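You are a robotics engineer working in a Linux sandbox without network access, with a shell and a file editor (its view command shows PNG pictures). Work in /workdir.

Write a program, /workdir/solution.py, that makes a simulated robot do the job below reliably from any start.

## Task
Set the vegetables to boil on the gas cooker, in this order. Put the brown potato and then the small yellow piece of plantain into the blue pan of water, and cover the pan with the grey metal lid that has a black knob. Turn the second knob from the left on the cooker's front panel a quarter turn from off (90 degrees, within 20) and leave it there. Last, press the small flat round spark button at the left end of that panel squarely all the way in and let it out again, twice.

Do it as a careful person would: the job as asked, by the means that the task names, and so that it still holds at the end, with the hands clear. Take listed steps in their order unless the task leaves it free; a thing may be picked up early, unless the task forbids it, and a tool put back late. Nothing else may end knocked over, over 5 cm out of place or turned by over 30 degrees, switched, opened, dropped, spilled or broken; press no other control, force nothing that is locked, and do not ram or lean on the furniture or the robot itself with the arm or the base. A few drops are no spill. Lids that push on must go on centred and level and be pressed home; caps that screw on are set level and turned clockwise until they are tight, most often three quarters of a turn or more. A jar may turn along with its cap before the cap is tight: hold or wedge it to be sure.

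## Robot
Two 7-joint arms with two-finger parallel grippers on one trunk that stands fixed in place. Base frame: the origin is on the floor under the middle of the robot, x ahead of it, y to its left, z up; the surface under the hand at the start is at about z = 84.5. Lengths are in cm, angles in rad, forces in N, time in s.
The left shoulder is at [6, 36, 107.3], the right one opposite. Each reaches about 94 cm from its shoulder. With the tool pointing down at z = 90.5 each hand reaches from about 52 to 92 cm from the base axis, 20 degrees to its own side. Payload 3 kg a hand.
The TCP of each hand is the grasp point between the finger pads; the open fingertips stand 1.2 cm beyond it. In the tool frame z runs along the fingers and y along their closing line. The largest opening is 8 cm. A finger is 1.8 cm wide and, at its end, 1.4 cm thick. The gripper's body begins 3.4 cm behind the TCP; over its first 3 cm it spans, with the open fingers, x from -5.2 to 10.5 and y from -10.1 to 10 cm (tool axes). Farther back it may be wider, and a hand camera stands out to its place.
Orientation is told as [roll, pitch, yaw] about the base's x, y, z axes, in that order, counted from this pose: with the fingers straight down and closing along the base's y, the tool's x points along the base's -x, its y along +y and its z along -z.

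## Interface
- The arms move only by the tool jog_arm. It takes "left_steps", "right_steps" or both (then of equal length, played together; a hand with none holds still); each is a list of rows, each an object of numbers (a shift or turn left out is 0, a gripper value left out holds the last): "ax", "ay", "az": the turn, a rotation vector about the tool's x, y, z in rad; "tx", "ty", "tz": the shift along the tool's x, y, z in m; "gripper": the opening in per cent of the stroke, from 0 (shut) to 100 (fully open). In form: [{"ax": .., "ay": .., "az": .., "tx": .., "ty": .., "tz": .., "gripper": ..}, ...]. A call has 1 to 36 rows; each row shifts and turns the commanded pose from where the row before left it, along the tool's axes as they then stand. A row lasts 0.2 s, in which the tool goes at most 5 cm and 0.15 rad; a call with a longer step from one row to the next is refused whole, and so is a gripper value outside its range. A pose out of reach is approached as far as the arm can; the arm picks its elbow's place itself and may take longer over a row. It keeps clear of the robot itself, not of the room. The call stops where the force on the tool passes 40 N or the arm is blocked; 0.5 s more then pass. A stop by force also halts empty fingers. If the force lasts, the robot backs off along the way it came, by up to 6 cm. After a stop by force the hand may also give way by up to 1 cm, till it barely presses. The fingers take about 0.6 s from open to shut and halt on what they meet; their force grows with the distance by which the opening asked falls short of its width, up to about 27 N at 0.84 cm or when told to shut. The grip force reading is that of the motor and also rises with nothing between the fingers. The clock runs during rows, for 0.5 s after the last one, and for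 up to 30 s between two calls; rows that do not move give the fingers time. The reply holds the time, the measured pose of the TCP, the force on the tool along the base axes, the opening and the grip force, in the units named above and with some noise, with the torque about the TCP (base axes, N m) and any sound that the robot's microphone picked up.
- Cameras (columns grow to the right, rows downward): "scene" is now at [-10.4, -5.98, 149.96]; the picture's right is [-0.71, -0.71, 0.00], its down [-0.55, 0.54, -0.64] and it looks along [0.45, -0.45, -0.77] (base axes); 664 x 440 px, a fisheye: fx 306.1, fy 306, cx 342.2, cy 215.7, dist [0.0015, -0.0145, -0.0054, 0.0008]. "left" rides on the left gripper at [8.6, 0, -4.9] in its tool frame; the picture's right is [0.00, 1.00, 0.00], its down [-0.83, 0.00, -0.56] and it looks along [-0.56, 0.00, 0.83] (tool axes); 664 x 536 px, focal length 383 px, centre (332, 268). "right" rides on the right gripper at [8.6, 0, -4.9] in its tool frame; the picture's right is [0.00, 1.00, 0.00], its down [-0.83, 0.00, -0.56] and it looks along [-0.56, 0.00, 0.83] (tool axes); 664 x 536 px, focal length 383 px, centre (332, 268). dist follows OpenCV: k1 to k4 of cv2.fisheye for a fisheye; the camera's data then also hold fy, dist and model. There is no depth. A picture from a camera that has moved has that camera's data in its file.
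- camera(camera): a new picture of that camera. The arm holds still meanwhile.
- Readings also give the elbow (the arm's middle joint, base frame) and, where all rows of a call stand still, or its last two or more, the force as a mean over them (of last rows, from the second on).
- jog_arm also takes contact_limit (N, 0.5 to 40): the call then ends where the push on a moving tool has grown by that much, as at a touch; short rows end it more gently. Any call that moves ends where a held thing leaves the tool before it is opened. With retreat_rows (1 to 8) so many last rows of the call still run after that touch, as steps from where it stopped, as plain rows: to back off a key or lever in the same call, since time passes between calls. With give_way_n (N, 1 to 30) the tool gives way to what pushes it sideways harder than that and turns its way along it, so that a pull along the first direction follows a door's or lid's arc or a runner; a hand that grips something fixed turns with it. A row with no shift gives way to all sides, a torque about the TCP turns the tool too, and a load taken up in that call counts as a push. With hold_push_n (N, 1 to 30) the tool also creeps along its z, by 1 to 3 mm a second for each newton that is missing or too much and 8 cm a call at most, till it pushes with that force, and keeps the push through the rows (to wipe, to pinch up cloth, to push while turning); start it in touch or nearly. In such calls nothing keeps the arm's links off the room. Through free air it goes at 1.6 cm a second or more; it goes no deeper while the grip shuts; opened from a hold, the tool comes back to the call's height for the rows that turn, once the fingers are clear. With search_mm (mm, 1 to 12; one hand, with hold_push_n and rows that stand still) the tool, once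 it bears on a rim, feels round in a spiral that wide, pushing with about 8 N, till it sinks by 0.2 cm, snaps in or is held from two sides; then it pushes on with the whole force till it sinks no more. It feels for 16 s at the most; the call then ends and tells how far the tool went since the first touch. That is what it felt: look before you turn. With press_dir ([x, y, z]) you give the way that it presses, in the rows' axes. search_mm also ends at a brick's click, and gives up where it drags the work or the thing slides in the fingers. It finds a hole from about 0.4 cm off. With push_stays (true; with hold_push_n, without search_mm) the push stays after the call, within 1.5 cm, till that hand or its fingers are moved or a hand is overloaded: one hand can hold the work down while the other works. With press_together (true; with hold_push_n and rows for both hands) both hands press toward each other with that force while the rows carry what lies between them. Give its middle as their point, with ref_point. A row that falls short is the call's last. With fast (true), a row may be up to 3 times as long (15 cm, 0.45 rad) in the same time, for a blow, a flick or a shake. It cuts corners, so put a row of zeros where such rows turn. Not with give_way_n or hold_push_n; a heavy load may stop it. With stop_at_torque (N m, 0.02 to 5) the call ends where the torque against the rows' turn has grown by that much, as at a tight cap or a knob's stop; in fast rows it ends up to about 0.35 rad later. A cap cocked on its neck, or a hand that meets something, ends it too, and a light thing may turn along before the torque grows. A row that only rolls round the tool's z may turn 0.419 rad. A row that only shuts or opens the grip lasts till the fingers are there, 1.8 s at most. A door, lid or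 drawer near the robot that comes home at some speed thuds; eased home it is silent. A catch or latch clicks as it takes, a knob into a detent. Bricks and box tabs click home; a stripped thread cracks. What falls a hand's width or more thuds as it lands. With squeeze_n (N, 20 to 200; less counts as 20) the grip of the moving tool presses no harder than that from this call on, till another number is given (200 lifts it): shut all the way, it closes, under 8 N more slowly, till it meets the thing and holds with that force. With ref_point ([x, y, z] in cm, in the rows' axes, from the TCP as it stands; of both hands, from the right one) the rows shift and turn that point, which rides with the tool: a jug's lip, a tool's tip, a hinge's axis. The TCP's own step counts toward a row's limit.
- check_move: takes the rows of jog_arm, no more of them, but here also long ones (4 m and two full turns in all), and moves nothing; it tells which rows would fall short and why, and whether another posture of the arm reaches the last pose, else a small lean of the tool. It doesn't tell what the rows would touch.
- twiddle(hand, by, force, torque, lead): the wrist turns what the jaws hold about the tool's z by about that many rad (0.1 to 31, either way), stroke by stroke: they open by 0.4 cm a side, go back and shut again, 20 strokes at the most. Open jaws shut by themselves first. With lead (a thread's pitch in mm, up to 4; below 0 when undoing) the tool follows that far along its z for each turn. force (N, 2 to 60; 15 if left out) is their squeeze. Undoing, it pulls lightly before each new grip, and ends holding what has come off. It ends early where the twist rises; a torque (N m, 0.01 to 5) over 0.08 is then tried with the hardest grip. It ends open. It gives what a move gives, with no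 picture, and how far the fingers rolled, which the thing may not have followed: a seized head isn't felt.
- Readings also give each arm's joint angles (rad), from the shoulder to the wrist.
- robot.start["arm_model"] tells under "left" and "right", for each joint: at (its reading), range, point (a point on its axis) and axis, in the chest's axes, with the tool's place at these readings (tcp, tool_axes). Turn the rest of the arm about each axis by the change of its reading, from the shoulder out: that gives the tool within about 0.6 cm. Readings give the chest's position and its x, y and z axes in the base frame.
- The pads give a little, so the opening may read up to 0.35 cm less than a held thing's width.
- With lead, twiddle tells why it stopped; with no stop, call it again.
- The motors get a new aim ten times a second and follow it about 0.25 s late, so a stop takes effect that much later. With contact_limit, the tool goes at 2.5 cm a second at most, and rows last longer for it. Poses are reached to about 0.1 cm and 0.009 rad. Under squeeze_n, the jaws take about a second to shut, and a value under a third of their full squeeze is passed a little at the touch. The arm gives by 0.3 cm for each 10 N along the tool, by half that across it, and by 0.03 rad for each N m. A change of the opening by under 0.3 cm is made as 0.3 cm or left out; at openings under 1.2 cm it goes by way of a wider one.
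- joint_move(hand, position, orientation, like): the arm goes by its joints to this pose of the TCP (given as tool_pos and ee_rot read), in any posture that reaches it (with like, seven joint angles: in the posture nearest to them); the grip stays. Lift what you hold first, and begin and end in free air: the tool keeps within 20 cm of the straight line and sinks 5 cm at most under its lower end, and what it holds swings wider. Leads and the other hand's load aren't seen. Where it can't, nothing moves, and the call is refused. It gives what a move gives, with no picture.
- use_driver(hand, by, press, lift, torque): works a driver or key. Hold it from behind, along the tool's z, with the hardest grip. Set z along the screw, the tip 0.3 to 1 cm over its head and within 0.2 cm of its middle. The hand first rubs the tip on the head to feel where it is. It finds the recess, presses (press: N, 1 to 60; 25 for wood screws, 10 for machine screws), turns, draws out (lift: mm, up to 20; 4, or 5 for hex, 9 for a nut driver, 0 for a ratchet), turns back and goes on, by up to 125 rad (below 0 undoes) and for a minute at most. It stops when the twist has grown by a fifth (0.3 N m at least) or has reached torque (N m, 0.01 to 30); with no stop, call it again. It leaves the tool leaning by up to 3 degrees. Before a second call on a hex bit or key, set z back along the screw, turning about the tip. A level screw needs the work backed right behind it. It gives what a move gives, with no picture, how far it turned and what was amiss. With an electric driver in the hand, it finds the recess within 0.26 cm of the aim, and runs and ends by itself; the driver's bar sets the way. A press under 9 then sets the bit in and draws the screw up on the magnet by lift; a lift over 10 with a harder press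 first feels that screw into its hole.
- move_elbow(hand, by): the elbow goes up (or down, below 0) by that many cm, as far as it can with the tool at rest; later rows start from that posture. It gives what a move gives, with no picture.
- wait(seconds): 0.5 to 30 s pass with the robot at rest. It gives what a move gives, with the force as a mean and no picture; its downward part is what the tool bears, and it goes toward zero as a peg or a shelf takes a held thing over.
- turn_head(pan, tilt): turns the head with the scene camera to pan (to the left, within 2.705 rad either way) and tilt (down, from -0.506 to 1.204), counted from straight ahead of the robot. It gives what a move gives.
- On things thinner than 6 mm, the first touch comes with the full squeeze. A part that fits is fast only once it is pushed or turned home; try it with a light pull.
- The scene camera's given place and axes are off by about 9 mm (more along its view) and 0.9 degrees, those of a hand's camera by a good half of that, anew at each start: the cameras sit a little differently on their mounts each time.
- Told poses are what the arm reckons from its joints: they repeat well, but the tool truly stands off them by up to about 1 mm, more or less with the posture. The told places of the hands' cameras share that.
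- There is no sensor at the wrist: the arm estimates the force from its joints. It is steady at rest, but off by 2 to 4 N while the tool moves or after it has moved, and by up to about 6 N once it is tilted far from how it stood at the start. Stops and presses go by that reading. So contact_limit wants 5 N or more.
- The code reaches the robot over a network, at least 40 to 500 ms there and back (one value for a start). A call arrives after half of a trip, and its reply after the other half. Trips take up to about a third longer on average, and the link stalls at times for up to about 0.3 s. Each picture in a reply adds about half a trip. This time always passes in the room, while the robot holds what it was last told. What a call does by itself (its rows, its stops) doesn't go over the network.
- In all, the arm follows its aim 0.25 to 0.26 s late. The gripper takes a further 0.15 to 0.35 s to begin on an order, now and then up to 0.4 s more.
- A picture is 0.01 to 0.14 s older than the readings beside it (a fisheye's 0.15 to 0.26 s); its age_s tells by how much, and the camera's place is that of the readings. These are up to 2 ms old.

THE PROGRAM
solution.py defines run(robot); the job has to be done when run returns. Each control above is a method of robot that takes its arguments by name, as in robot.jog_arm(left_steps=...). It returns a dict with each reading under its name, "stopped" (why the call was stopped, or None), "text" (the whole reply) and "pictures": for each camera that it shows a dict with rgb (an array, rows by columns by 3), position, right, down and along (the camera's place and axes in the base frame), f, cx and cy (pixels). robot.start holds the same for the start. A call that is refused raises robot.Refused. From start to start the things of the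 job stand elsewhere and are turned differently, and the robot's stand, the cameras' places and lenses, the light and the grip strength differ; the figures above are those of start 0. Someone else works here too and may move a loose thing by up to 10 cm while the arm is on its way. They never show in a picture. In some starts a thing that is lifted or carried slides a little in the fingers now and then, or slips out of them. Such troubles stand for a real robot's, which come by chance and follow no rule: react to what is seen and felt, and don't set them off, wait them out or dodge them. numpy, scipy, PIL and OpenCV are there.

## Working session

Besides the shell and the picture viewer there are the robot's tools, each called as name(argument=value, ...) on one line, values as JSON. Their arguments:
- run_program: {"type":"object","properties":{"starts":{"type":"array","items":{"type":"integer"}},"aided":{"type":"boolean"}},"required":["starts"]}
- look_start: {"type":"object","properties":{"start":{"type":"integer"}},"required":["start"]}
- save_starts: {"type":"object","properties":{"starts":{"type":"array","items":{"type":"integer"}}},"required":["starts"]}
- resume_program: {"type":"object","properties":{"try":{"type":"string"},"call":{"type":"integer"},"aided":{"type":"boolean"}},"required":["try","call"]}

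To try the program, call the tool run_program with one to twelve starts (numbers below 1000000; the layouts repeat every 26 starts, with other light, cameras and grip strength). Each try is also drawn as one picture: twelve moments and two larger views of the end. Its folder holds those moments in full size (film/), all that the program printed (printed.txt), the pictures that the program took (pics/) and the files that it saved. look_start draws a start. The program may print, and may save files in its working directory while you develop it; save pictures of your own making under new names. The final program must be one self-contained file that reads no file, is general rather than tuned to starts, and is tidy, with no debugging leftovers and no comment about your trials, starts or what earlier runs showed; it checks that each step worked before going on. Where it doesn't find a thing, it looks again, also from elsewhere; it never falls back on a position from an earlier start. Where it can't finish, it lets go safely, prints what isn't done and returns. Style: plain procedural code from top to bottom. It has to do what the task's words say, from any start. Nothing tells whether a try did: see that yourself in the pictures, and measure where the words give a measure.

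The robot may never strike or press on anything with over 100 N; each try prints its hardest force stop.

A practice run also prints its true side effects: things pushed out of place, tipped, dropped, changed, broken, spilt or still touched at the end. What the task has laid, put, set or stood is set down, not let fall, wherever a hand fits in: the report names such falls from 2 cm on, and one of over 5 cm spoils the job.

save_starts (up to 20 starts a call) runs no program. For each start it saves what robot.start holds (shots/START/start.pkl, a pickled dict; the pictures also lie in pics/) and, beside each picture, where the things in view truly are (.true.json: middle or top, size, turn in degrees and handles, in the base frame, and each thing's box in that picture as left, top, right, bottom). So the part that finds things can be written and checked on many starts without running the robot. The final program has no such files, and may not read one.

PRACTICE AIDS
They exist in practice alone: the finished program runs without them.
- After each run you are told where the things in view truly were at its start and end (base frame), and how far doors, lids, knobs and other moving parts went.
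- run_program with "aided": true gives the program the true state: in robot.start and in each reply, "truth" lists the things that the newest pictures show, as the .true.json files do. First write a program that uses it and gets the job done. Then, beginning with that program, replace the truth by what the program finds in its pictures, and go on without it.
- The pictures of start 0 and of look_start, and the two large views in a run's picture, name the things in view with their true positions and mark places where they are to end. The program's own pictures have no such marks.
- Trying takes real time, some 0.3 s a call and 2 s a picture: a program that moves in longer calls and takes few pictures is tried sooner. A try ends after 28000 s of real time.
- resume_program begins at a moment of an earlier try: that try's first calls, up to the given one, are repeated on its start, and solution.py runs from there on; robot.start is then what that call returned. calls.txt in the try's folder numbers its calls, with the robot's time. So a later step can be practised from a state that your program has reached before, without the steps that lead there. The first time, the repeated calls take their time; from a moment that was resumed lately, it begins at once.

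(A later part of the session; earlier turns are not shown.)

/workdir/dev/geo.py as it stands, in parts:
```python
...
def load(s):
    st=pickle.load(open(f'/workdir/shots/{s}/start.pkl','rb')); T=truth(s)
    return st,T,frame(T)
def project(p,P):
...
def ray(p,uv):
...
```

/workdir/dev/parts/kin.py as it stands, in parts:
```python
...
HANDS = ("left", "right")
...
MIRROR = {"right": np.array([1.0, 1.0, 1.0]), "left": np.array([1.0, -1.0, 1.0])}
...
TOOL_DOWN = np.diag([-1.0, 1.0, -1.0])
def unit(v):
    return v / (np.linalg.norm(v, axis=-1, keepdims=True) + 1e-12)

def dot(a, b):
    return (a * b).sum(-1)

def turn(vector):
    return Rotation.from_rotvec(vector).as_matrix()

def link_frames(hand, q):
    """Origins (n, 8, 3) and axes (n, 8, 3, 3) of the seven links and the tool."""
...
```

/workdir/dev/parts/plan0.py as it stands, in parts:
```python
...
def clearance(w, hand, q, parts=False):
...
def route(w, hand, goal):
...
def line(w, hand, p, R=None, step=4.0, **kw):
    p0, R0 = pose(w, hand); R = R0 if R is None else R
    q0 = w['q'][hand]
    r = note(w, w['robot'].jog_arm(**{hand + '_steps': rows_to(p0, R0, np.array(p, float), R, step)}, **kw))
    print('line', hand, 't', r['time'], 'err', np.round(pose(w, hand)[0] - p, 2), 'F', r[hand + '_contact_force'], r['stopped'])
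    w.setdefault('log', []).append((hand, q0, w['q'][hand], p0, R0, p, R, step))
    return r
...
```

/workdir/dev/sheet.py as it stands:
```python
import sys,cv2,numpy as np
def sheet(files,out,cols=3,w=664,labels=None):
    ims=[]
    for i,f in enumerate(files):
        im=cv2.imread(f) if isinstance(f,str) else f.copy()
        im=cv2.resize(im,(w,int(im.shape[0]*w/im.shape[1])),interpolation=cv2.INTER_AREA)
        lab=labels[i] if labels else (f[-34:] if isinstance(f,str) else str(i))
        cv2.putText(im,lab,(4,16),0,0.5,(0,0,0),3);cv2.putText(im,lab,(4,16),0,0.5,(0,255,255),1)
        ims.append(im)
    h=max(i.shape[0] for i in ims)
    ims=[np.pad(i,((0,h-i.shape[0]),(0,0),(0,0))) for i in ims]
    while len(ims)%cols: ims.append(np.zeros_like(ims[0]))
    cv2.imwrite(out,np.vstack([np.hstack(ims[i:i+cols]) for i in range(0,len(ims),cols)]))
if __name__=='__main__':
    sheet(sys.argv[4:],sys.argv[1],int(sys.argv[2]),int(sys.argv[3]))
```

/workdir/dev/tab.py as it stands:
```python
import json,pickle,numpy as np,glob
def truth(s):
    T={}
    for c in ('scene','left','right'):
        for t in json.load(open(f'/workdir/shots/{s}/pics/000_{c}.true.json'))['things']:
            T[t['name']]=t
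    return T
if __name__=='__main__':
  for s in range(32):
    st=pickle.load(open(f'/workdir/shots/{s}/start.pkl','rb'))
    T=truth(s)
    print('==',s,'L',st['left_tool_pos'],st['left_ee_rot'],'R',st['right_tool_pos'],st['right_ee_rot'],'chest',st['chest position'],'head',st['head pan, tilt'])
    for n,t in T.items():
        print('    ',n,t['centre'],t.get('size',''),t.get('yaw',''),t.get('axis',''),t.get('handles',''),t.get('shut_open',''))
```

View /workdir/view/a.png

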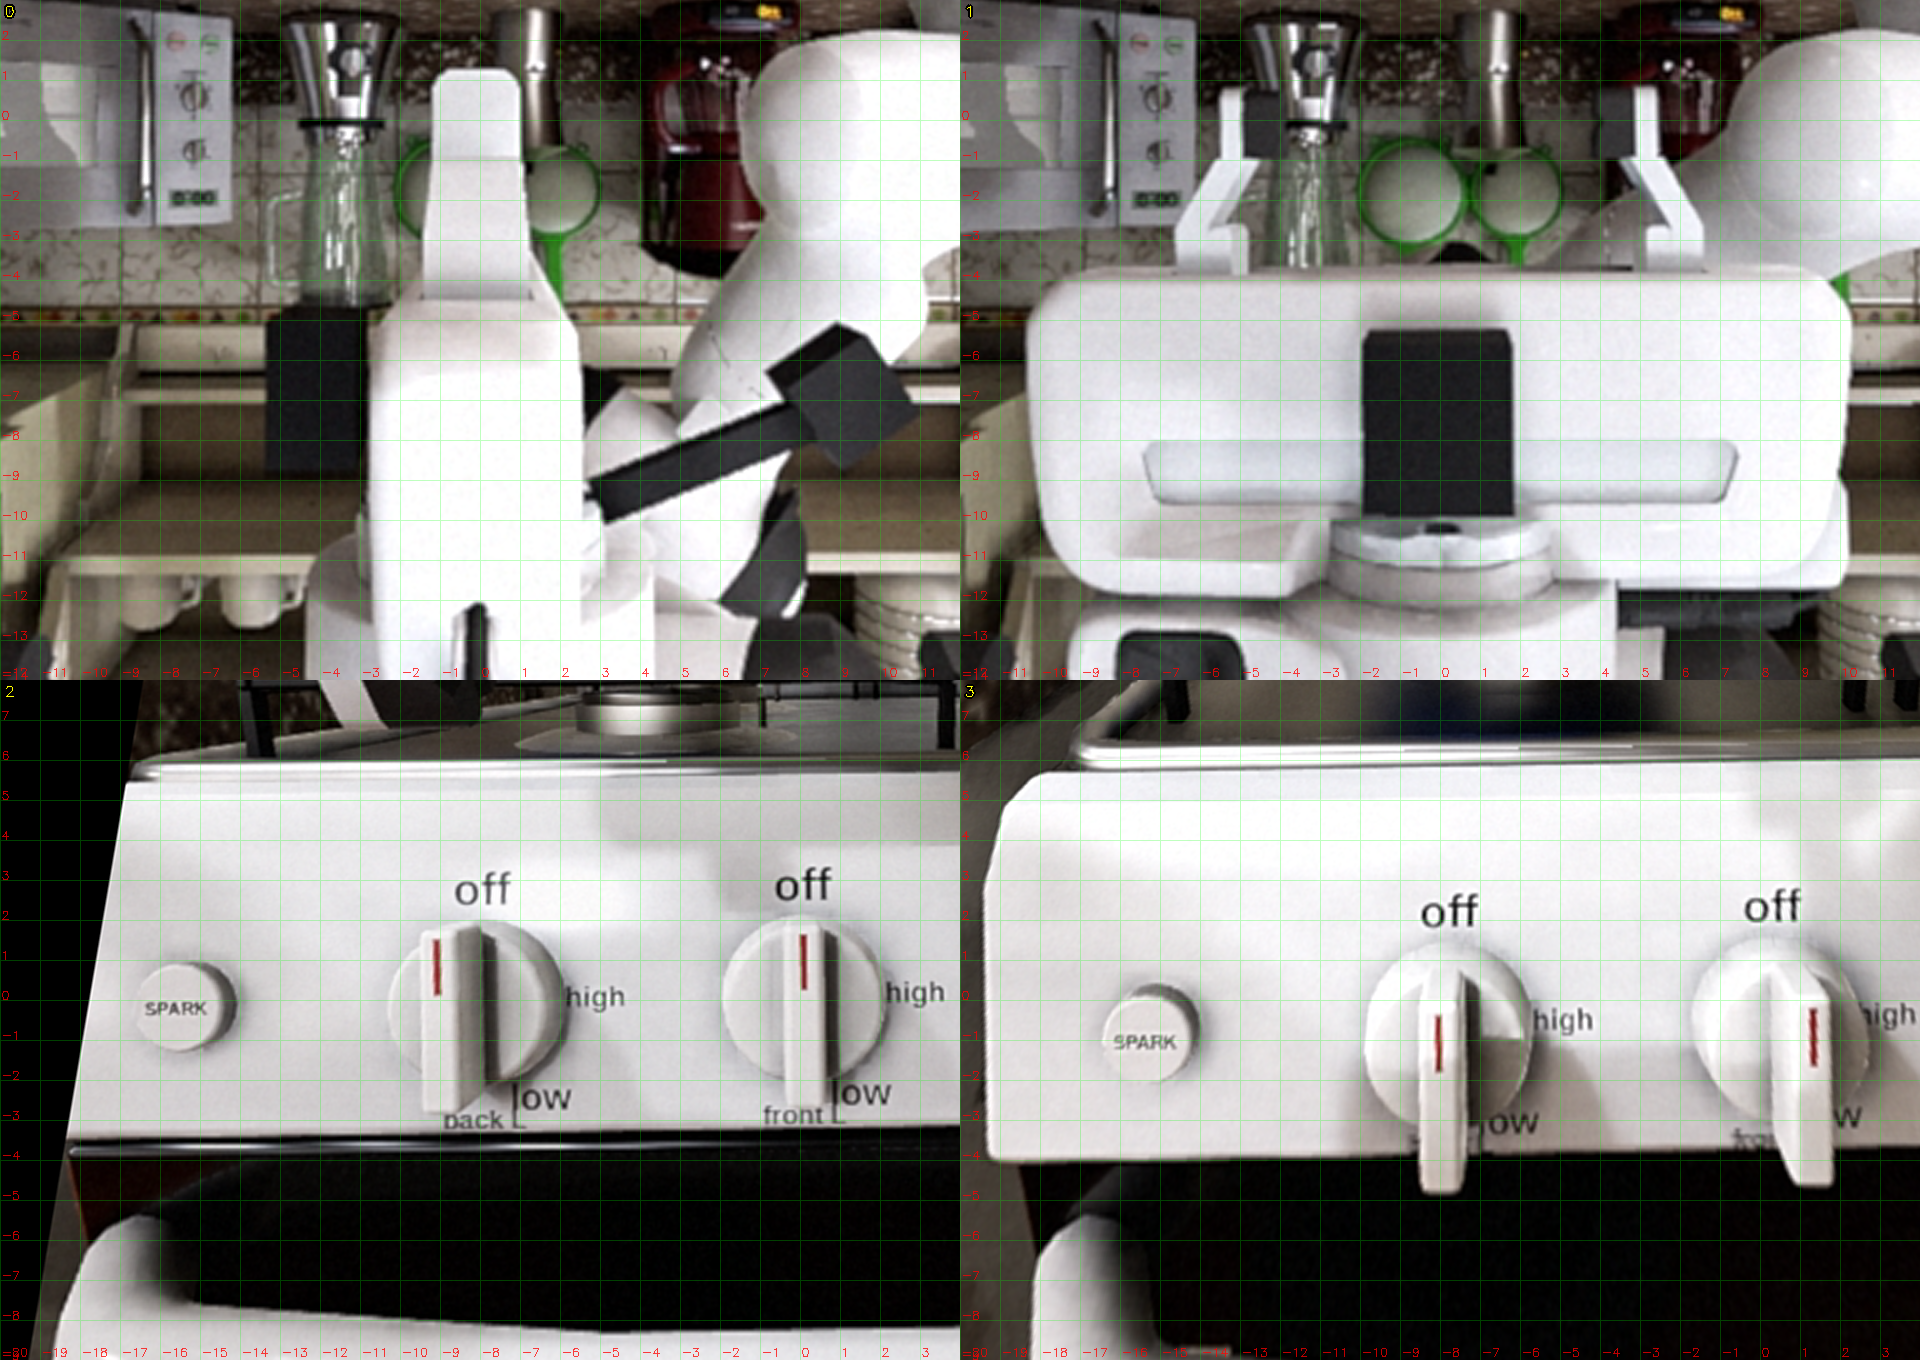

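```bash
cd /workdir/dev; cat > t4.py <<'E'
from geo import *
exec(open('parts/kin.py').read()); exec(open('parts/plan0.py').read())
np.set_printoptions(precision=2,suppress=True,linewidth=200)
d=pickle.load(open('/workdir/runs/006_start6/data.pkl','rb'))
SIGN=np.array([1,1,1,-1,1,-1,1.])
def jac(h,q):
    o,A=link_frames(h,q); z=A[0,:7,:,2]*SIGN[:,None]*MIRROR[h][1]
    return np.vstack([np.cross(z,o[0,7]-o[0,:7]).T/100,z.T]),o[0,7],A[0,7]
def follow(h,q,p1,R1,n=30):
    _,p0,R0=jac(h,q); rv=Rotation.from_matrix(R0.T@R1).as_rotvec(); q=q.copy()
    for i in range(1,n+1):
        for _ in range(2):
            J,p,R=jac(h,q)
            e=np.r_[(p0+(p1-p0)*i/n-p)/100,Rotation.from_matrix(R0@turn(rv*i/n)@R.T).as_rotvec()]
            q+=np.linalg.pinv(J)@e
    return q
if __name__=='__main__':
    for h,q0,q1,p0,R0,p,R,step in d['log']:
        print(q0,'->',q1,' minnorm diff',q1-follow(h,q0,np.array(p),R))
    st,T,fr=load(6); w={'o':fr[0],'R':fr[1]}
    S=d['shots']; a,b=S[9]['r'],S[10]['r']; w['q']={h:np.array(a[h+'_joint angles']) for h in HANDS}
    qb=np.array(b['left_joint angles']); path=route(w,'left',qb); print(w['q'],path)
    qa=w['q']['left']
    for qq in path:
        for q in np.linspace(qa,qq,10):
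            o,A=link_frames('left',q); print((o[0,7]-fr[0]),(o[0,3]-fr[0]),clearance(w,'left',q,True)[0])
        qa=qq
E
python3 t4.py; sed -n 36,50p ../runs/006_start6/calls.txt | tr '\n' ';'
```

```text
[-1.72  0.93  2.39  2.62 -0.6   1.33  1.07] -> [-1.45  0.6   2.33  2.44 -0.46  1.18  1.17]  minnorm diff [ 0. -0. -0. -0.  0.  0.  0.]
[-1.45  0.6   2.33  2.44 -0.46  1.18  1.17] -> [-1.22  0.27  1.89  2.24 -0.3   1.01  0.84]  minnorm diff [ 0.01 -0.01 -0.01 -0.    0.01 -0.   -0.01]
[-1.22  0.27  1.89  2.24 -0.3   1.01  0.84] -> [-1.66  0.62  2.08  2.44 -0.6   1.12  0.8 ]  minnorm diff [-0.01  0.01  0.    0.01 -0.01 -0.01  0.  ]
[-1.66  0.62  2.08  2.44 -0.6   1.12  0.8 ] -> [-1.67  0.66  2.15  2.37 -0.58  1.23  0.8 ]  minnorm diff [ 0.01  0.   -0.   -0.   -0.    0.01  0.01]
[-1.67  0.66  2.15  2.37 -0.58  1.23  0.8 ] -> [-1.48  0.89  2.04  2.34 -0.78  1.38 -0.25]  minnorm diff [ 0.    0.   -0.    0.   -0.   -0.   -0.01]
[-1.48  0.89  2.04  2.34 -0.78  1.38 -0.25] -> [-1.68  0.66  2.15  2.37 -0.58  1.23  0.81]  minnorm diff [-0.   -0.    0.   -0.    0.    0.    0.01]
[-1.41  0.99  2.03  2.33 -0.86  1.46  1.02] -> [-1.41  0.99  2.05  2.32 -0.84  1.48  1.02]  minnorm diff [-0. -0.  0.  0.  0. -0. -0.]
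[-1.41  0.99  2.05  2.32 -0.84  1.48  1.02] -> [-1.08  0.81  1.92  2.17 -0.77  1.38  1.16]  minnorm diff [-0.    0.01  0.   -0.   -0.    0.    0.  ]
[-1.08  0.81  1.92  2.17 -0.77  1.38  1.16] -> [-1.25  0.91  2.19  2.45 -0.71  1.39  1.35]  minnorm diff [-0.01 -0.01  0.    0.    0.01 -0.01 -0.01]
[-1.25  0.91  2.19  2.45 -0.71  1.39  1.35] -> [-1.55  1.2   2.29  2.61 -0.78  1.57  1.2 ]  minnorm diff [ 0.01  0.01 -0.    0.   -0.01  0.    0.01]
{'left': array([ 2.24, -1.02, -1.96,  1.32, -0.26,  1.87,  0.1 ]), 'right': array([ 0.08, -0.19,  0.08,  2.14,  0.02,  1.19,  0.15])} [array([ 1.59, -1.05, -1.26,  2.72, -1.83,  1.27,  1.78])]
[ 10.96  50.77 101.14] [-23.73  67.39 121.04] [ 5.94 27.48 50.18 11.66]
[ 9.14 50.88 98.49] [-25.04  68.7  121.48] [ 6.11 27.5  49.1  12.18]
[ 7.54 50.9  96.56] [-26.45  69.94 121.92] [ 5.91 27.54 48.31 13.08]
[ 6.23 50.72 95.33] [-27.97  71.09 122.38] [ 5.54 27.6  47.29 14.29]
[ 5.16 50.22 94.77] [-29.59  72.15 122.85] [ 4.46 27.7  45.67 15.75]
[ 4.19 49.29 94.85] [-31.3   73.1  123.33] [ 4.14 27.81 43.5  15.16]
[ 3.11 47.82 95.46] [-33.11  73.93 123.8 ] [ 4.64 27.93 39.85 14.65]
[ 1.66 45.78 96.44] [-35.    74.65 124.27] [ 5.78 28.02 37.33 14.31]
[-0.4  43.22 97.57] [-36.97  75.22 124.74] [ 7.3  27.28 35.9  14.18]
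[-3.3  40.24 98.59] [-39.    75.66 125.2 ] [ 8.82 22.84 34.78 13.18]
36 49.1 s joint_move;37 50.8 s joint_move;38 52.7 s joint_move;39 54.7 s joint_move;40 55.8 s wait;41 56.0 s camera;42 61.6 s joint_move;43 62.9 s joint_move;44 65.1 s joint_move;45 66.2 s wait;46 66.4 s camera;47 68.4 s joint_move;48 69.6 s wait;49 69.7 s camera;50 71.5 s joint_move;
```

```bash
cd /workdir/dev; cat > t5.py <<'E'
from geo import *
from sheet import sheet
exec(open('parts/kin.py').read())
ims=[]
for s,h in ((12,'right'),(0,'left'),(13,'left'),(14,'right')):
    st,T,fr=load(s); p=st['pictures'][h]
    t=np.array(st[h+'_tool_pos']); R=Rotation.from_euler('xyz',st[h+'_ee_rot']).as_matrix()@TOOL_DOWN
    print(p['f'],p['cx'],p['cy'],((p['position']-t)@R).round(2),(p['along']@R).round(4),st[h+'_gripper_width'])
    for side,x0 in ((-1,0),(1,464)):
        im=cv2.resize(np.ascontiguousarray(p['rgb'][356:536,x0:x0+200,::-1]),None,fx=2.5,fy=2.5,interpolation=cv2.INTER_NEAREST)
        im=(255*(im/255.)**0.7).astype(np.uint8)
        for P in ((0.88,5,1.1),(0.88,5,-0.6),(-0.88,5,-0.6),(0.88,4,1.1),(0.88,4,-0.6)):
            uv=(project(p,t+R@(np.array(P)*[1,side,1]))-[x0,356])*2.5
            cv2.circle(im,tuple(uv.astype(int)),3,(0,0,255),-1)
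        ims.append(im)
sheet(ims,'/workdir/view/a.png',4,500)
E
python3 t5.py
```

```text
382.8 332.0 268.0 [ 8.59 -0.06 -4.81] [-5.617e-01 -8.000e-04  8.273e-01] 8.0
382.8 332.0 268.0 [ 8.6  -0.04 -4.98] [-5.629e-01  4.000e-04  8.265e-01] 8.01
382.8 332.0 268.0 [ 8.61  0.03 -4.94] [-0.5626  0.0012  0.8268] 8.02
382.8 332.0 268.0 [ 8.7   0.01 -4.81] [-5.620e-01  6.000e-04  8.271e-01] 7.99
```

View /workdir/view/a.png

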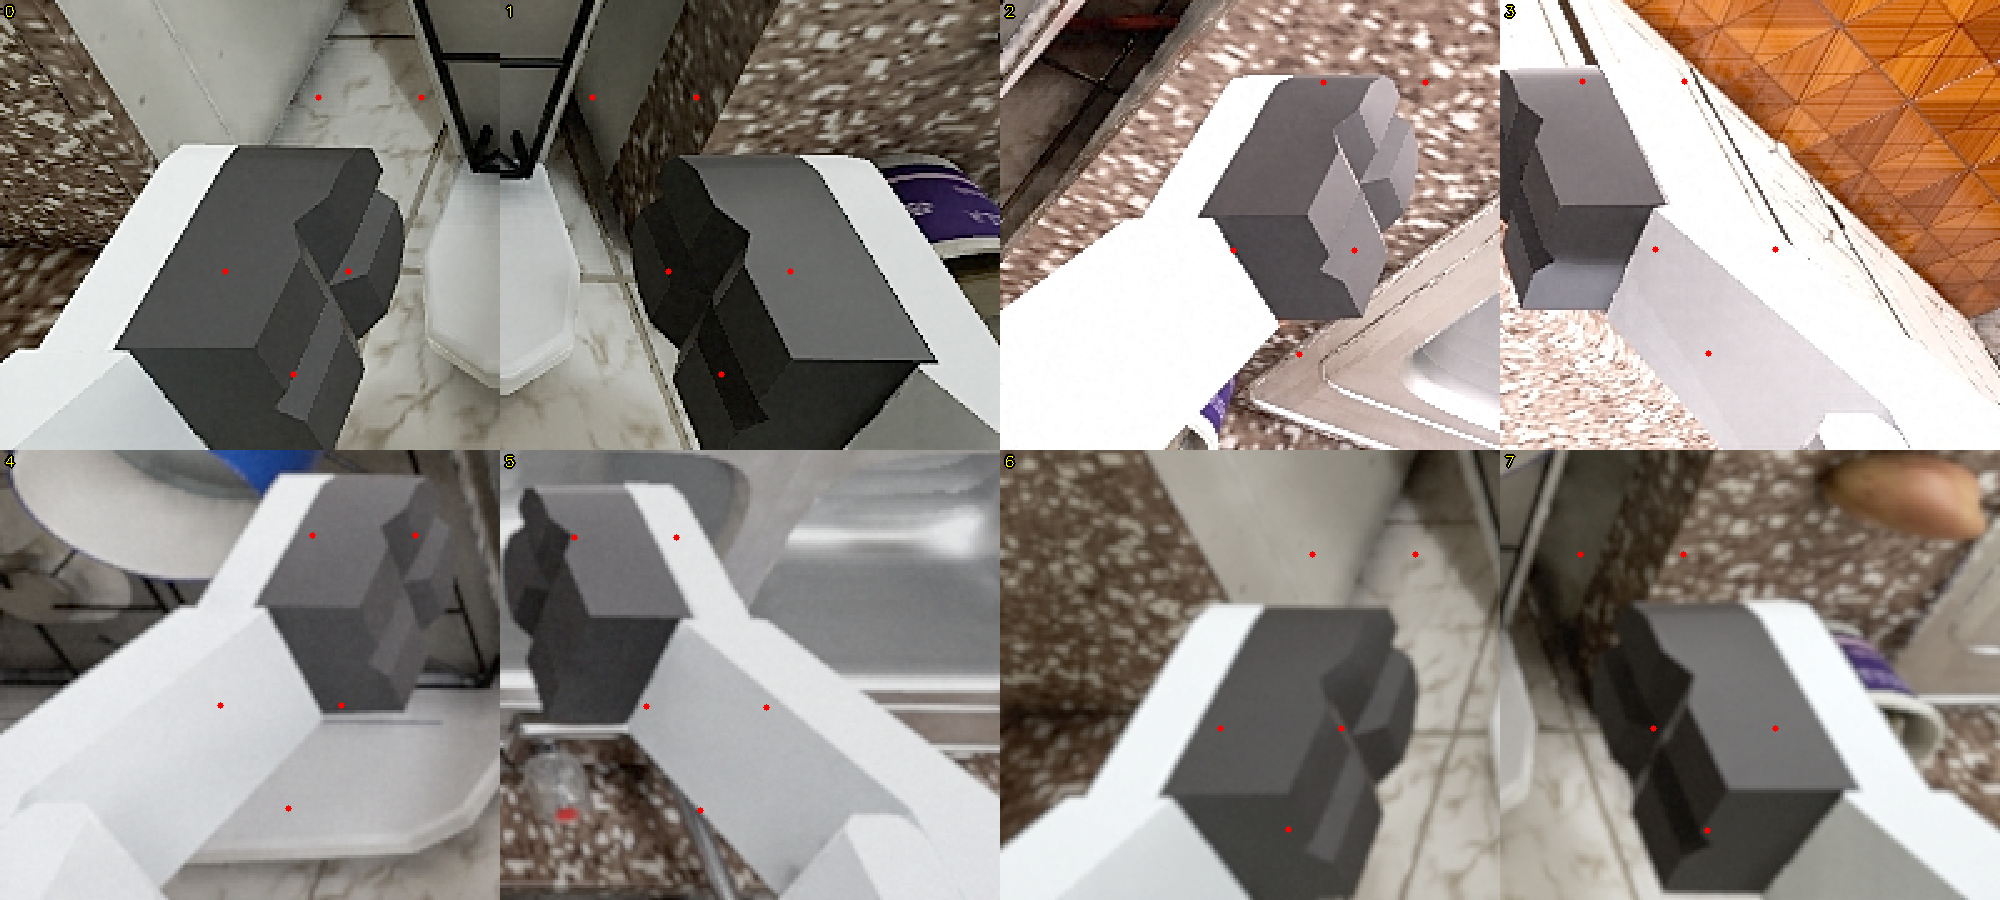

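```bash
cd /workdir/dev; cat > ba.py <<'E'
from geo import *
from scipy.optimize import least_squares
exec(open('parts/kin.py').read())
np.set_printoptions(precision=3,suppress=True,linewidth=200)
def corrected(p,x):
    A=np.stack([p['right'],p['down'],p['along']],1); U,_,V=np.linalg.svd(A); A=U@V; B=A@turn(x[3:6]*0.01); q=dict(p)
    q['position']=p['position']+A@x[:3]; q['right'],q['down'],q['along']=B.T
    if len(x)>6: q['f']=p['f']*(1+x[6]*0.01); q['cx']=p['cx']+x[7]; q['cy']=p['cy']+x[8]
    return q
def matches(pics):
    sift=cv2.SIFT_create(3000,contrastThreshold=0.02); K=[]
    for p in pics:
        m=np.full((536,664),255,np.uint8); m[350:,:230]=0; m[350:,434:]=0
        K.append(sift.detectAndCompute(cv2.cvtColor(p['rgb'],cv2.COLOR_RGB2GRAY),m))
    M=[]
    for i in range(len(pics)):
        for j in range(i):
            if np.linalg.norm(pics[i]['position']-pics[j]['position'])<2: continue
            mm=[a for a,b in cv2.BFMatcher().knnMatch(K[i][1],K[j][1],k=2) if a.distance<0.7*b.distance]
            if len(mm)<12: continue
            a=np.array([K[i][0][m.queryIdx].pt for m in mm])+0.25;b=np.array([K[j][0][m.trainIdx].pt for m in mm])+0.25
            e=epi(pics[i],pics[j],a,b); k=abs(e)<25
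            if k.sum()>=10: M.append((i,j,a[k],b[k]))
    return M
def epi(p,q,a,b):
    r,s=ray(p,a),ray(q,b); t=unit(q['position']-p['position']); n1=np.cross(t,r); n2=np.cross(t,s)
    return dot(n1,s)/np.sqrt(dot(n1,n1)+dot(n2,n2))*383
def solve(pics,M,n=6):
    f=lambda x: np.concatenate([epi(corrected(pics[i],x),corrected(pics[j],x),a,b) for i,j,a,b in M]+[x*0.3])
    x=np.zeros(n)
    for sc in (5,1,0.4): r=least_squares(f,x,loss='cauchy',f_scale=sc); x=r.x
    sd=np.sqrt(np.diag(np.linalg.inv(r.jac.T@r.jac)))*0.3
    print('x',x,'sd',sd,'med',np.median(abs(r.fun)).round(3),len(r.fun),len(M)); return x
if __name__=='__main__':
    d=pickle.load(open('/workdir/runs/006_start6/data.pkl','rb')); out={}
    for h in HANDS:
        pics=[s['pic'] for s in d['shots'] if s['hand']==h and s['tag']!='hand']
        M=matches(pics); out[h]=solve(pics,M); solve(pics,M,9)
    pickle.dump(out,open('cal6.pkl','wb'))
E
python3 ba.py
```

```text
x [-0.074  0.073 -0.835  1.089  0.537 -0.281] sd [0.003 0.004 0.013 0.014 0.01  0.024] med 0.284 4202 34
x [ 0.005  0.139 -0.657  1.822 -0.366 -0.082 -1.455 -2.171 -1.954] sd [0.005 0.005 0.015 0.078 0.078 0.024 0.066 0.312 0.282] med 0.259 4205 34
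x [-0.062 -0.286 -0.089  0.196 -0.668  1.232] sd [0.018 0.005 0.046 0.017 0.051 0.053] med 0.488 459 17
x [-0.125 -0.287 -0.125  1.385 -0.855  1.141  0.123 -1.91  -4.664] sd [0.026 0.005 0.055 0.115 0.085 0.047 0.136 0.497 0.452] med 0.41 462 17
```

```bash
cd /workdir/dev; cat > t6.py <<'E'
from ba import *
from scipy.ndimage import map_coordinates, gaussian_filter, gaussian_filter1d
def toolpic(x,f=382.8):
    al=unit(np.array([-0.5623,0,0.8269]))
    return corrected(dict(position=np.array([8.6,0,-4.9]),right=np.array([0,1.,0]),down=np.cross(al,[0,1,0]),along=al,f=f,cx=332.,cy=268.),x)
def lines(g):
    y1,x1,y2,z2=g[:4]; t=np.linspace(0,1,40)[:,None]; P=[];T=[]
    for s in (-1,1):
        for a,b in (((x1,y1+g[4]*0.7,0.65),(x1,y1-g[4]*0.7,-0.65)),((0.65,y2+g[5]*0.65,z2),(-0.55,y2-g[5]*0.55,z2))):
            a,b=np.array(a)*[1,s,1],np.array(b)*[1,s,1]
            P.append(a+t*(b-a)); T.append(np.tile(unit(b-a)*s,(40,1)))
    return np.vstack(P),np.vstack(T)
def samp(im,uv): return map_coordinates(im,[uv[...,1]-0.5,uv[...,0]-0.5],order=1,cval=np.nan)
def normals(p,P,T):
    uv=project(p,P); d=unit(project(p,P+0.01*T)-uv); return uv,np.stack([d[...,1],-d[...,0]],-1)
def detect(rgb,g,x=None):
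    im=gaussian_filter(rgb.astype(np.float32).mean(2),0.7); P,T=lines(g)
    if x is None:
        G=np.stack(np.meshgrid(np.arange(-1.2,1.21,.08),np.arange(-1.2,1.21,.08),np.arange(-2,2.01,.1)),-1).reshape(-1,3)
        p=toolpic(np.zeros(6)); A=np.stack([p['right'],p['down'],p['along']],1)
        uv,n=normals(p,P[::8]-(G@A.T)[:,None],T[::8])
        sc=np.nan_to_num(np.clip(samp(im,uv+4*n)-samp(im,uv-4*n),-50,80),nan=30).mean(1)
        x=np.r_[G[sc.argmax()],0,0,0]
    for reach in (8,3):
        uv,n=normals(toolpic(x),P,T); s=np.arange(-reach,reach+.01,0.25)
        pr=samp(im,uv[:,None]+s[:,None]*n[:,None]); d=np.nan_to_num(np.gradient(pr,axis=1)); d=gaussian_filter1d(d,2,axis=1)
        k=d.argmax(1); ok=(d.max(1)>3)&np.isfinite(pr).all(1)&(k>0)&(k<len(s)-1); kk=np.clip(k,1,len(s)-2); i=np.arange(len(k))
        off=s[kk]+0.25*0.5*(d[i,kk-1]-d[i,kk+1])/(d[i,kk-1]-2*d[i,kk]+d[i,kk+1]-1e-9)
        E=uv+off[:,None]*n
        f=lambda x,g=g: np.r_[resid(x,g,E,ok)/0.4,x/SIG]
        r=least_squares(f,x,loss='soft_l1'); x=r.x
    return x,E,ok
SIG=np.array([.3,.3,.6,.6,.6,.6])
def resid(x,g,E,ok):
    uv,n=normals(toolpic(x),*lines(g)); return dot(E-uv,n)[ok]
if __name__=='__main__':
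    ims=[load(s)[0]['pictures'][h]['rgb'] for s in range(32) for h in HANDS]
    g=np.array([5.0,0.88,4.87,-0.75,0,0]); cal=pickle.load(open('cal6.pkl','rb'))
    X=[None]*64
    for it in range(4):
        D=[detect(im,g,x) for im,x in zip(ims,X)]; X=np.array([d[0] for d in D])
        # joint step: eliminate the per-picture poses
        H=np.zeros((6,6));b=np.zeros(6)
        for x,E,ok in D:
            f=lambda v: np.r_[resid(v[:6],v[6:],E,ok)/0.4,v[:6]/SIG]
            v=np.r_[x,g]; r=f(v); J=np.stack([(f(v+1e-5*e)-r)/1e-5 for e in np.eye(12)],1); w=1/np.sqrt(1+np.r_[r[:-6],np.zeros(6)]**2)**.5
            J*=w[:,None]; r=r*w; Pj=np.eye(len(r))-J[:,:6]@np.linalg.pinv(J[:,:6]); H+=J[:,6:].T@Pj@J[:,6:]; b+=J[:,6:].T@Pj@r
        print(g,'mean',X.mean(0),'sd',X.std(0),'rms',np.round(np.percentile([resid(x,g,E,ok).std() for x,E,ok in D],[50,90,100]),2),min(ok.sum() for _,_,ok in D))
        g=g-np.linalg.solve(H+np.diag([0,0,0,0,1e9,1e9]),b)
    print(X[12],cal['left']);print(X[13],cal['right']); np.save('fing.npy',X)
E
python3 t6.py
```

```text
[ 5.    0.88  4.87 -0.75  0.    0.  ] mean [ 0.02   0.115 -0.17   0.253  0.045 -0.   ] sd [0.271 0.329 0.665 0.599 0.6   0.63 ] rms [0.13 0.16 0.45] 64
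[ 0.006  8.589 -0.01  -4.91  -0.     0.   ] mean [-0.001 -0.001 -0.003  0.339  0.081  0.007] sd [0.006 0.008 0.021 1.678 0.669 0.092] rms [nan nan nan] 0
numpy/_core/_methods.py:222: RuntimeWarning: Degrees of freedom <= 0 for slice
  ret = _var(a, axis=axis, dtype=dtype, out=out, ddof=ddof,
numpy/_core/_methods.py:180: RuntimeWarning: invalid value encountered in divide
  arrmean = um.true_divide(arrmean, div, out=arrmean,
numpy/_core/_methods.py:214: RuntimeWarning: invalid value encountered in scalar divide
  ret = ret.dtype.type(ret / rcount)
Traceback (most recent call last):
  File "/workdir/dev/t6.py", line 49, in <module>
    g=g-np.linalg.solve(H+np.diag([0,0,0,0,1e9,1e9]),b)
        ~~~~~~~~~~~~~~~^^^^^^^^^^^^^^^^^^^^^^^^^^^^^^^^
numpy.linalg.LinAlgError: Singular matrix
```

```bash
cd /workdir/dev; cat > t7.py <<'E'
from t6 import *
cal=pickle.load(open('cal6.pkl','rb'))
d=pickle.load(open('/workdir/runs/006_start6/data.pkl','rb'))
g=np.array([5.0,0.88,4.87,-0.75,0,0])
for h in HANDS:
    X=np.array([detect(s['pic']['rgb'],g)[0] for s in d['shots'] if s['hand']==h]); print(h,X.mean(0),X.std(0),'BA',cal[h])
    off=[]
    for s in d['shots']:
        if s['hand']==h:
            r=s['r'];p=s['pic']; R=Rotation.from_euler('xyz',r[h+'_ee_rot']).as_matrix()@TOOL_DOWN
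            off.append(np.r_[(p['position']-r[h+'_tool_pos'])@R,p['along']@R])
    print(np.mean(off,0),np.std(off,0))
# geometry that makes the fingers agree with the bundle adjustment
for h in HANDS:
    im=[s['pic']['rgb'] for s in d['shots'] if s['hand']==h][1]
    x,E,ok=detect(im,g)
    r=least_squares(lambda v: np.r_[resid(cal[h],v,E,ok),(v-g)*[0.1,3,0.1,3,.1,.1]],g); print(h,r.x,r.fun.std())
E
python3 t7.py
```

```text
left [-0.006  0.136 -1.032  1.106 -0.172 -0.415] [0.026 0.051 0.015 0.459 0.197 0.097] BA [-0.074  0.073 -0.835  1.089  0.537 -0.281]
[ 8.578 -0.005 -4.93  -0.562 -0.002  0.827] [0.023 0.025 0.018 0.001 0.001 0.001]
right [-0.066 -0.208 -0.34   0.357 -0.094  1.659] [0.043 0.026 0.013 0.264 0.3   0.166] BA [-0.062 -0.286 -0.089  0.196 -0.668  1.232]
[ 8.591 -0.08  -4.833 -0.561 -0.001  0.828] [0.042 0.064 0.031 0.001 0.001 0.001]
left [ 4.812  1.131  3.869 -1.59  -0.006  0.003] 0.2571828813218652
right [ 5.892 -0.63   7.843  2.187 -0.011 -0.015] 1.4555135375014432
```

```bash
cd /workdir/dev; cat > t8.py <<'E'
from t6 import *
from sheet import sheet
ims=[load(s)[0]['pictures'][h]['rgb'] for s in range(32) for h in HANDS]
cal=pickle.load(open('cal6.pkl','rb'))
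for g in ([4.9,0.88,4.77,-0.75,0,0],[4.9,0.88,4.8,-0.8,0,0],[4.9,0.88,4.77,-0.85,0,0],[4.9,0.88,4.83,-0.85,0,0]):
    X=np.array([detect(im,np.array(g))[0] for im in ims]); print(g,X.mean(0),X.std(0),X[12]-cal['left'],X[13]-cal['right'])
d=pickle.load(open('/workdir/runs/006_start6/data.pkl','rb'))
P=[d['shots'][2]['pic']['rgb'][100:400,100:500],d['shots'][7]['pic']['rgb'][80:380,80:480]]
for s,h in ((13,'left'),(17,'left'),(22,'left'),(0,'right')):
    st,T,fr=load(s); p=st['pictures'][h]; uv=project(p,T['potato']['centre']).astype(int)
    x0=np.clip(uv[0]-100,0,464);y0=np.clip(uv[1]-90,0,386); P.append(p['rgb'][y0:y0+150,x0:x0+200])
out=[]
for im in P:
    f=cv2.GaussianBlur(im.astype(np.float32),(0,0),1.0)+6; L=np.log(f)
    rb=L[...,0]-L[...,2]; rg=L[...,0]-L[...,1]
    g=np.log(cv2.GaussianBlur(im.astype(np.float32).mean(2),(0,0),0.8)+6)
    tx=np.hypot(cv2.Sobel(g,5,1,0),cv2.Sobel(g,5,0,1))/8
    cm=lambda a,lo,hi: cv2.applyColorMap(np.clip((a-lo)/(hi-lo)*255,0,255).astype(np.uint8),cv2.COLORMAP_TURBO)
    out+= [np.ascontiguousarray(im[...,::-1]),cm(rb,0,2),cm(rg,0,0.8),cm(cv2.GaussianBlur(tx,(0,0),2),0,0.15)]
sheet(out,'/workdir/view/a.png',8,250)
E
python3 t8.py
```

```text
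[4.9, 0.88, 4.77, -0.75, 0, 0] [ 0.02   0.188 -0.004  0.241  0.039  0.006] [0.266 0.322 0.662 0.563 0.605 0.632] [ 0.042  0.133 -0.018 -0.041 -0.526 -0.191] [-0.026  0.152 -0.083  0.063  0.75   0.393]
[4.9, 0.88, 4.8, -0.8, 0, 0] [ 0.021  0.24  -0.073  0.344  0.036  0.013] [0.264 0.323 0.666 0.581 0.593 0.63 ] [ 0.045  0.192 -0.092  0.106 -0.55  -0.178] [-0.019  0.202 -0.151  0.153  0.69   0.408]
[4.9, 0.88, 4.77, -0.85, 0, 0] [ 0.02   0.256 -0.095  0.367  0.04  -0.001] [0.266 0.322 0.658 0.603 0.6   0.632] [ 0.036  0.201 -0.107  0.093 -0.482 -0.207] [-0.028  0.215 -0.17   0.149  0.759  0.382]
[4.9, 0.88, 4.83, -0.85, 0, 0] [ 0.021  0.295 -0.143  0.468  0.034  0.012] [0.261 0.323 0.666 0.62  0.563 0.626] [ 0.049  0.255 -0.168  0.295 -0.581 -0.16 ] [-0.013  0.259 -0.222  0.316  0.637  0.424]
```

View /workdir/view/a.png

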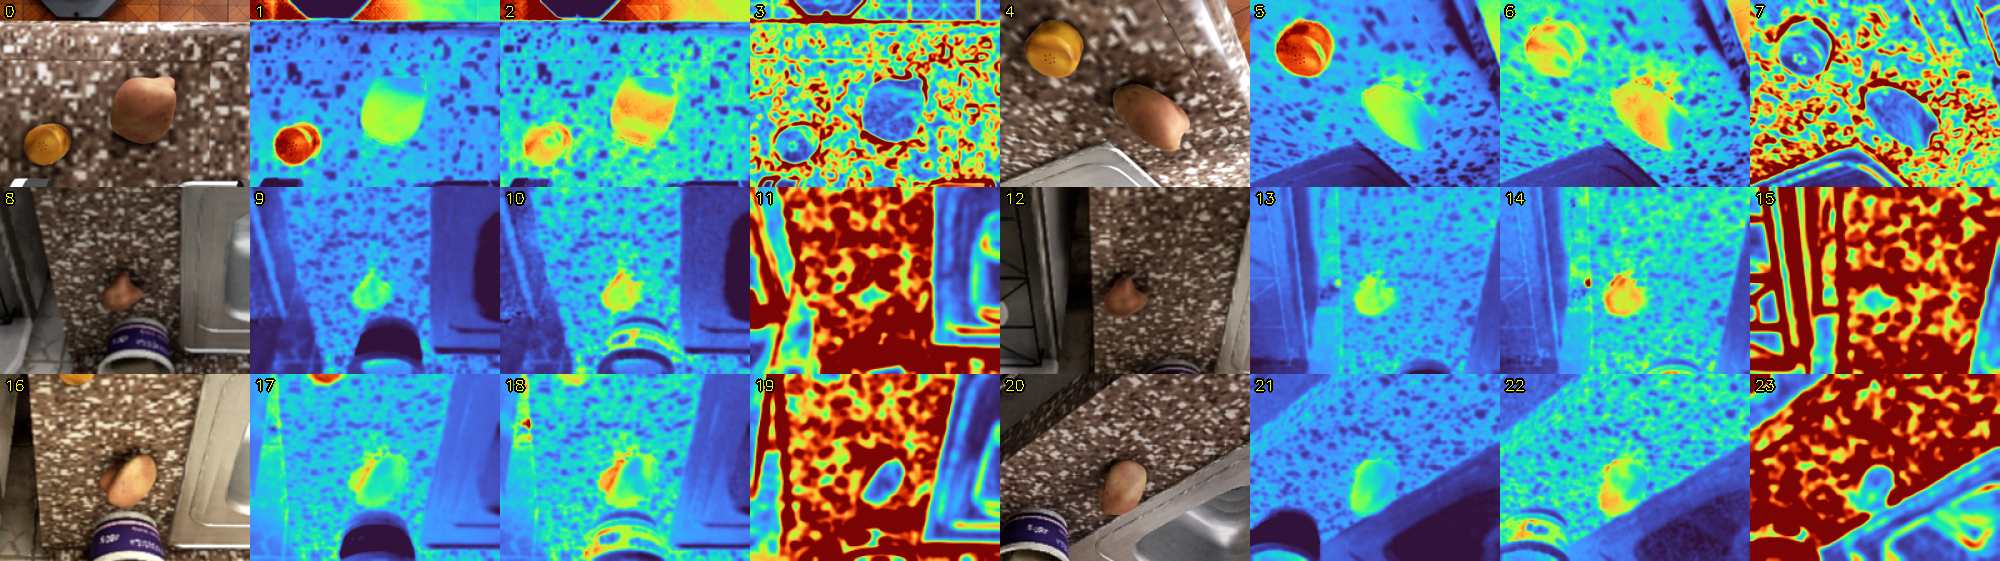

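```bash
cd /workdir/dev; cat > t9.py <<'E'
from t6 import *
from sheet import sheet
ims=[load(s)[0]['pictures'][h]['rgb'] for s in range(32) for h in HANDS]
cal=pickle.load(open('cal6.pkl','rb'))
for g in ([4.98,0.88,4.78,-0.62,0,0],[4.98,0.88,4.74,-0.66,0,0]):
    X=np.array([detect(im,np.array(g))[0] for im in ims]); print(g,X.mean(0),X.std(0),X[12]-cal['left'],X[13]-cal['right'])
d=pickle.load(open('/workdir/runs/006_start6/data.pkl','rb'))
st,T,fr=load(6); c=np.array(T['potato']['centre']); Ry=Rz(np.radians(T['potato']['yaw']))
G=np.stack(np.meshgrid(*[np.arange(-4.5,4.51,0.1)]*3,indexing='ij'),-1); occ=np.zeros(G.shape[:3],int); out=[]
for s in d['shots'][2:11]:
    p=corrected(s['pic'],cal['left']); im=p['rgb']
    f=cv2.GaussianBlur(im.astype(np.float32),(0,0),1.0)+6; L=np.log(f); rb=L[...,0]-L[...,2]; b=L[...,0]
    uv=project(p,c); yy,xx=np.mgrid[:536,:664]; rr=np.hypot(xx-uv[0],yy-uv[1]); ring=(rr<150)&(rr>85)&(rb<1.0)&(rb>0.05)
    co=np.polyfit(b[ring],rb[ring],3); e=rb-np.polyval(co,np.clip(b,*np.percentile(b[ring],[1,99.5])))
    m=((e>0.17)&(rb<1.35)).astype(np.uint8); m=cv2.morphologyEx(m,cv2.MORPH_OPEN,cv2.getStructuringElement(2,(9,9)))
    n,lab=cv2.connectedComponents(m); m=(lab==lab[int(uv[1]),int(uv[0])]).astype(np.uint8)
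    gm=np.where(cv2.erode(m,np.ones((9,9))),1,np.where(m,3,np.where(cv2.dilate(m,np.ones((15,15))),2,0))).astype(np.uint8)
    cv2.grabCut(im,gm,None,np.zeros((1,65)),np.zeros((1,65)),2,cv2.GC_INIT_WITH_MASK); m2=(gm&1).astype(np.uint8)
    v=np.ascontiguousarray(im[...,::-1]); cv2.drawContours(v,cv2.findContours(m,0,1)[0],-1,(0,255,0),1); cv2.drawContours(v,cv2.findContours(m2,0,1)[0],-1,(255,0,0),1)
    out.append(v[170:370,232:432])
    q=project(p,c+G@Ry.T).astype(int); occ+=m2[np.clip(q[...,1],0,535),np.clip(q[...,0],0,663)]
H=(occ>=9)&(G[...,2]>-2.7); P=G[H]; print(P.min(0),P.max(0),P.mean(0)); np.save('potato_hull.npy',P)
out.append(np.zeros((200,200,3),np.uint8))
def show(a):
    im=cv2.resize((a*200).astype(np.uint8)[...,None].repeat(3,2),(273,273),interpolation=0)
    for k in range(-4,5): cv2.line(im,(136+30*k,0),(136+30*k,273),(0,110+100*(k==0),0),1); cv2.line(im,(0,136+30*k),(273,136+30*k),(0,110+100*(k==0),0),1)
    return im
labs=[str(i) for i in range(10)]
for z in (-2,-1,0,1,2): out.append(show(H[:,:,45+10*z].T[::-1])); labs.append('z=%d (x right,y up)'%z)
for x in (-2,-1,0,1,2): out.append(show(H[45+10*x].T[::-1])); labs.append('x=%d (y right,z up)'%x)
sheet(out,'/workdir/view/a.png',5,300,labs)
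E
python3 t9.py
```

```text
[4.98, 0.88, 4.78, -0.62, 0, 0] [ 0.028  0.021  0.021  0.208 -0.024  0.025] [0.275 0.326 0.649 0.573 0.656 0.641] [ 0.064 -0.044  0.009 -0.055 -0.684 -0.109] [-0.028 -0.035 -0.049 -0.065  0.765  0.414]
[4.98, 0.88, 4.74, -0.66, 0, 0] [ 0.03   0.031  0.003  0.197 -0.067 -0.016] [0.278 0.307 0.649 0.606 0.747 0.63 ] [ 0.067 -0.035  0.006  0.038 -0.706 -0.098] [-0.024 -0.044 -0.047 -0.199  0.742  0.441]
[-3.1 -2.8 -2.6] [3.7 3.  2.7] [ 0.254  0.017 -0.28 ]/workdir/dev/t9.py:14: RankWarning: Polyfit may be poorly conditioned
  co=np.polyfit(b[ring],rb[ring],3); e=rb-np.polyval(co,np.clip(b,*np.percentile(b[ring],[1,99.5])))
/workdir/dev/t9.py:14: RankWarning: Polyfit may be poorly conditioned
  co=np.polyfit(b[ring],rb[ring],3); e=rb-np.polyval(co,np.clip(b,*np.percentile(b[ring],[1,99.5])))
/workdir/dev/t9.py:14: RankWarning: Polyfit may be poorly conditioned
  co=np.polyfit(b[ring],rb[ring],3); e=rb-np.polyval(co,np.clip(b,*np.percentile(b[ring],[1,99.5])))
/workdir/dev/t9.py:14: RankWarning: Polyfit may be poorly conditioned
  co=np.polyfit(b[ring],rb[ring],3); e=rb-np.polyval(co,np.clip(b,*np.percentile(b[ring],[1,99.5])))
/workdir/dev/t9.py:14: RankWarning: Polyfit may be poorly conditioned
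  co=np.polyfit(b[ring],rb[ring],3); e=rb-np.polyval(co,np.clip(b,*np.percentile(b[ring],[1,99.5])))
/workdir/dev/t9.py:14: RankWarning: Polyfit may be poorly conditioned
  co=np.polyfit(b[ring],rb[ring],3); e=rb-np.polyval(co,np.clip(b,*np.percentile(b[ring],[1,99.5])))
/workdir/dev/t9.py:14: RankWarning: Polyfit may be poorly conditioned
  co=np.polyfit(b[ring],rb[ring],3); e=rb-np.polyval(co,np.clip(b,*np.percentile(b[ring],[1,99.5])))
/workdir/dev/t9.py:14: RankWarning: Polyfit may be poorly conditioned
  co=np.polyfit(b[ring],rb[ring],3); e=rb-np.polyval(co,np.clip(b,*np.percentile(b[ring],[1,99.5])))
/workdir/dev/t9.py:14: RankWarning: Polyfit may be poorly conditioned
  co=np.polyfit(b[ring],rb[ring],3); e=rb-np.polyval(co,np.clip(b,*np.percentile(b[ring],[1,99.5])))
```

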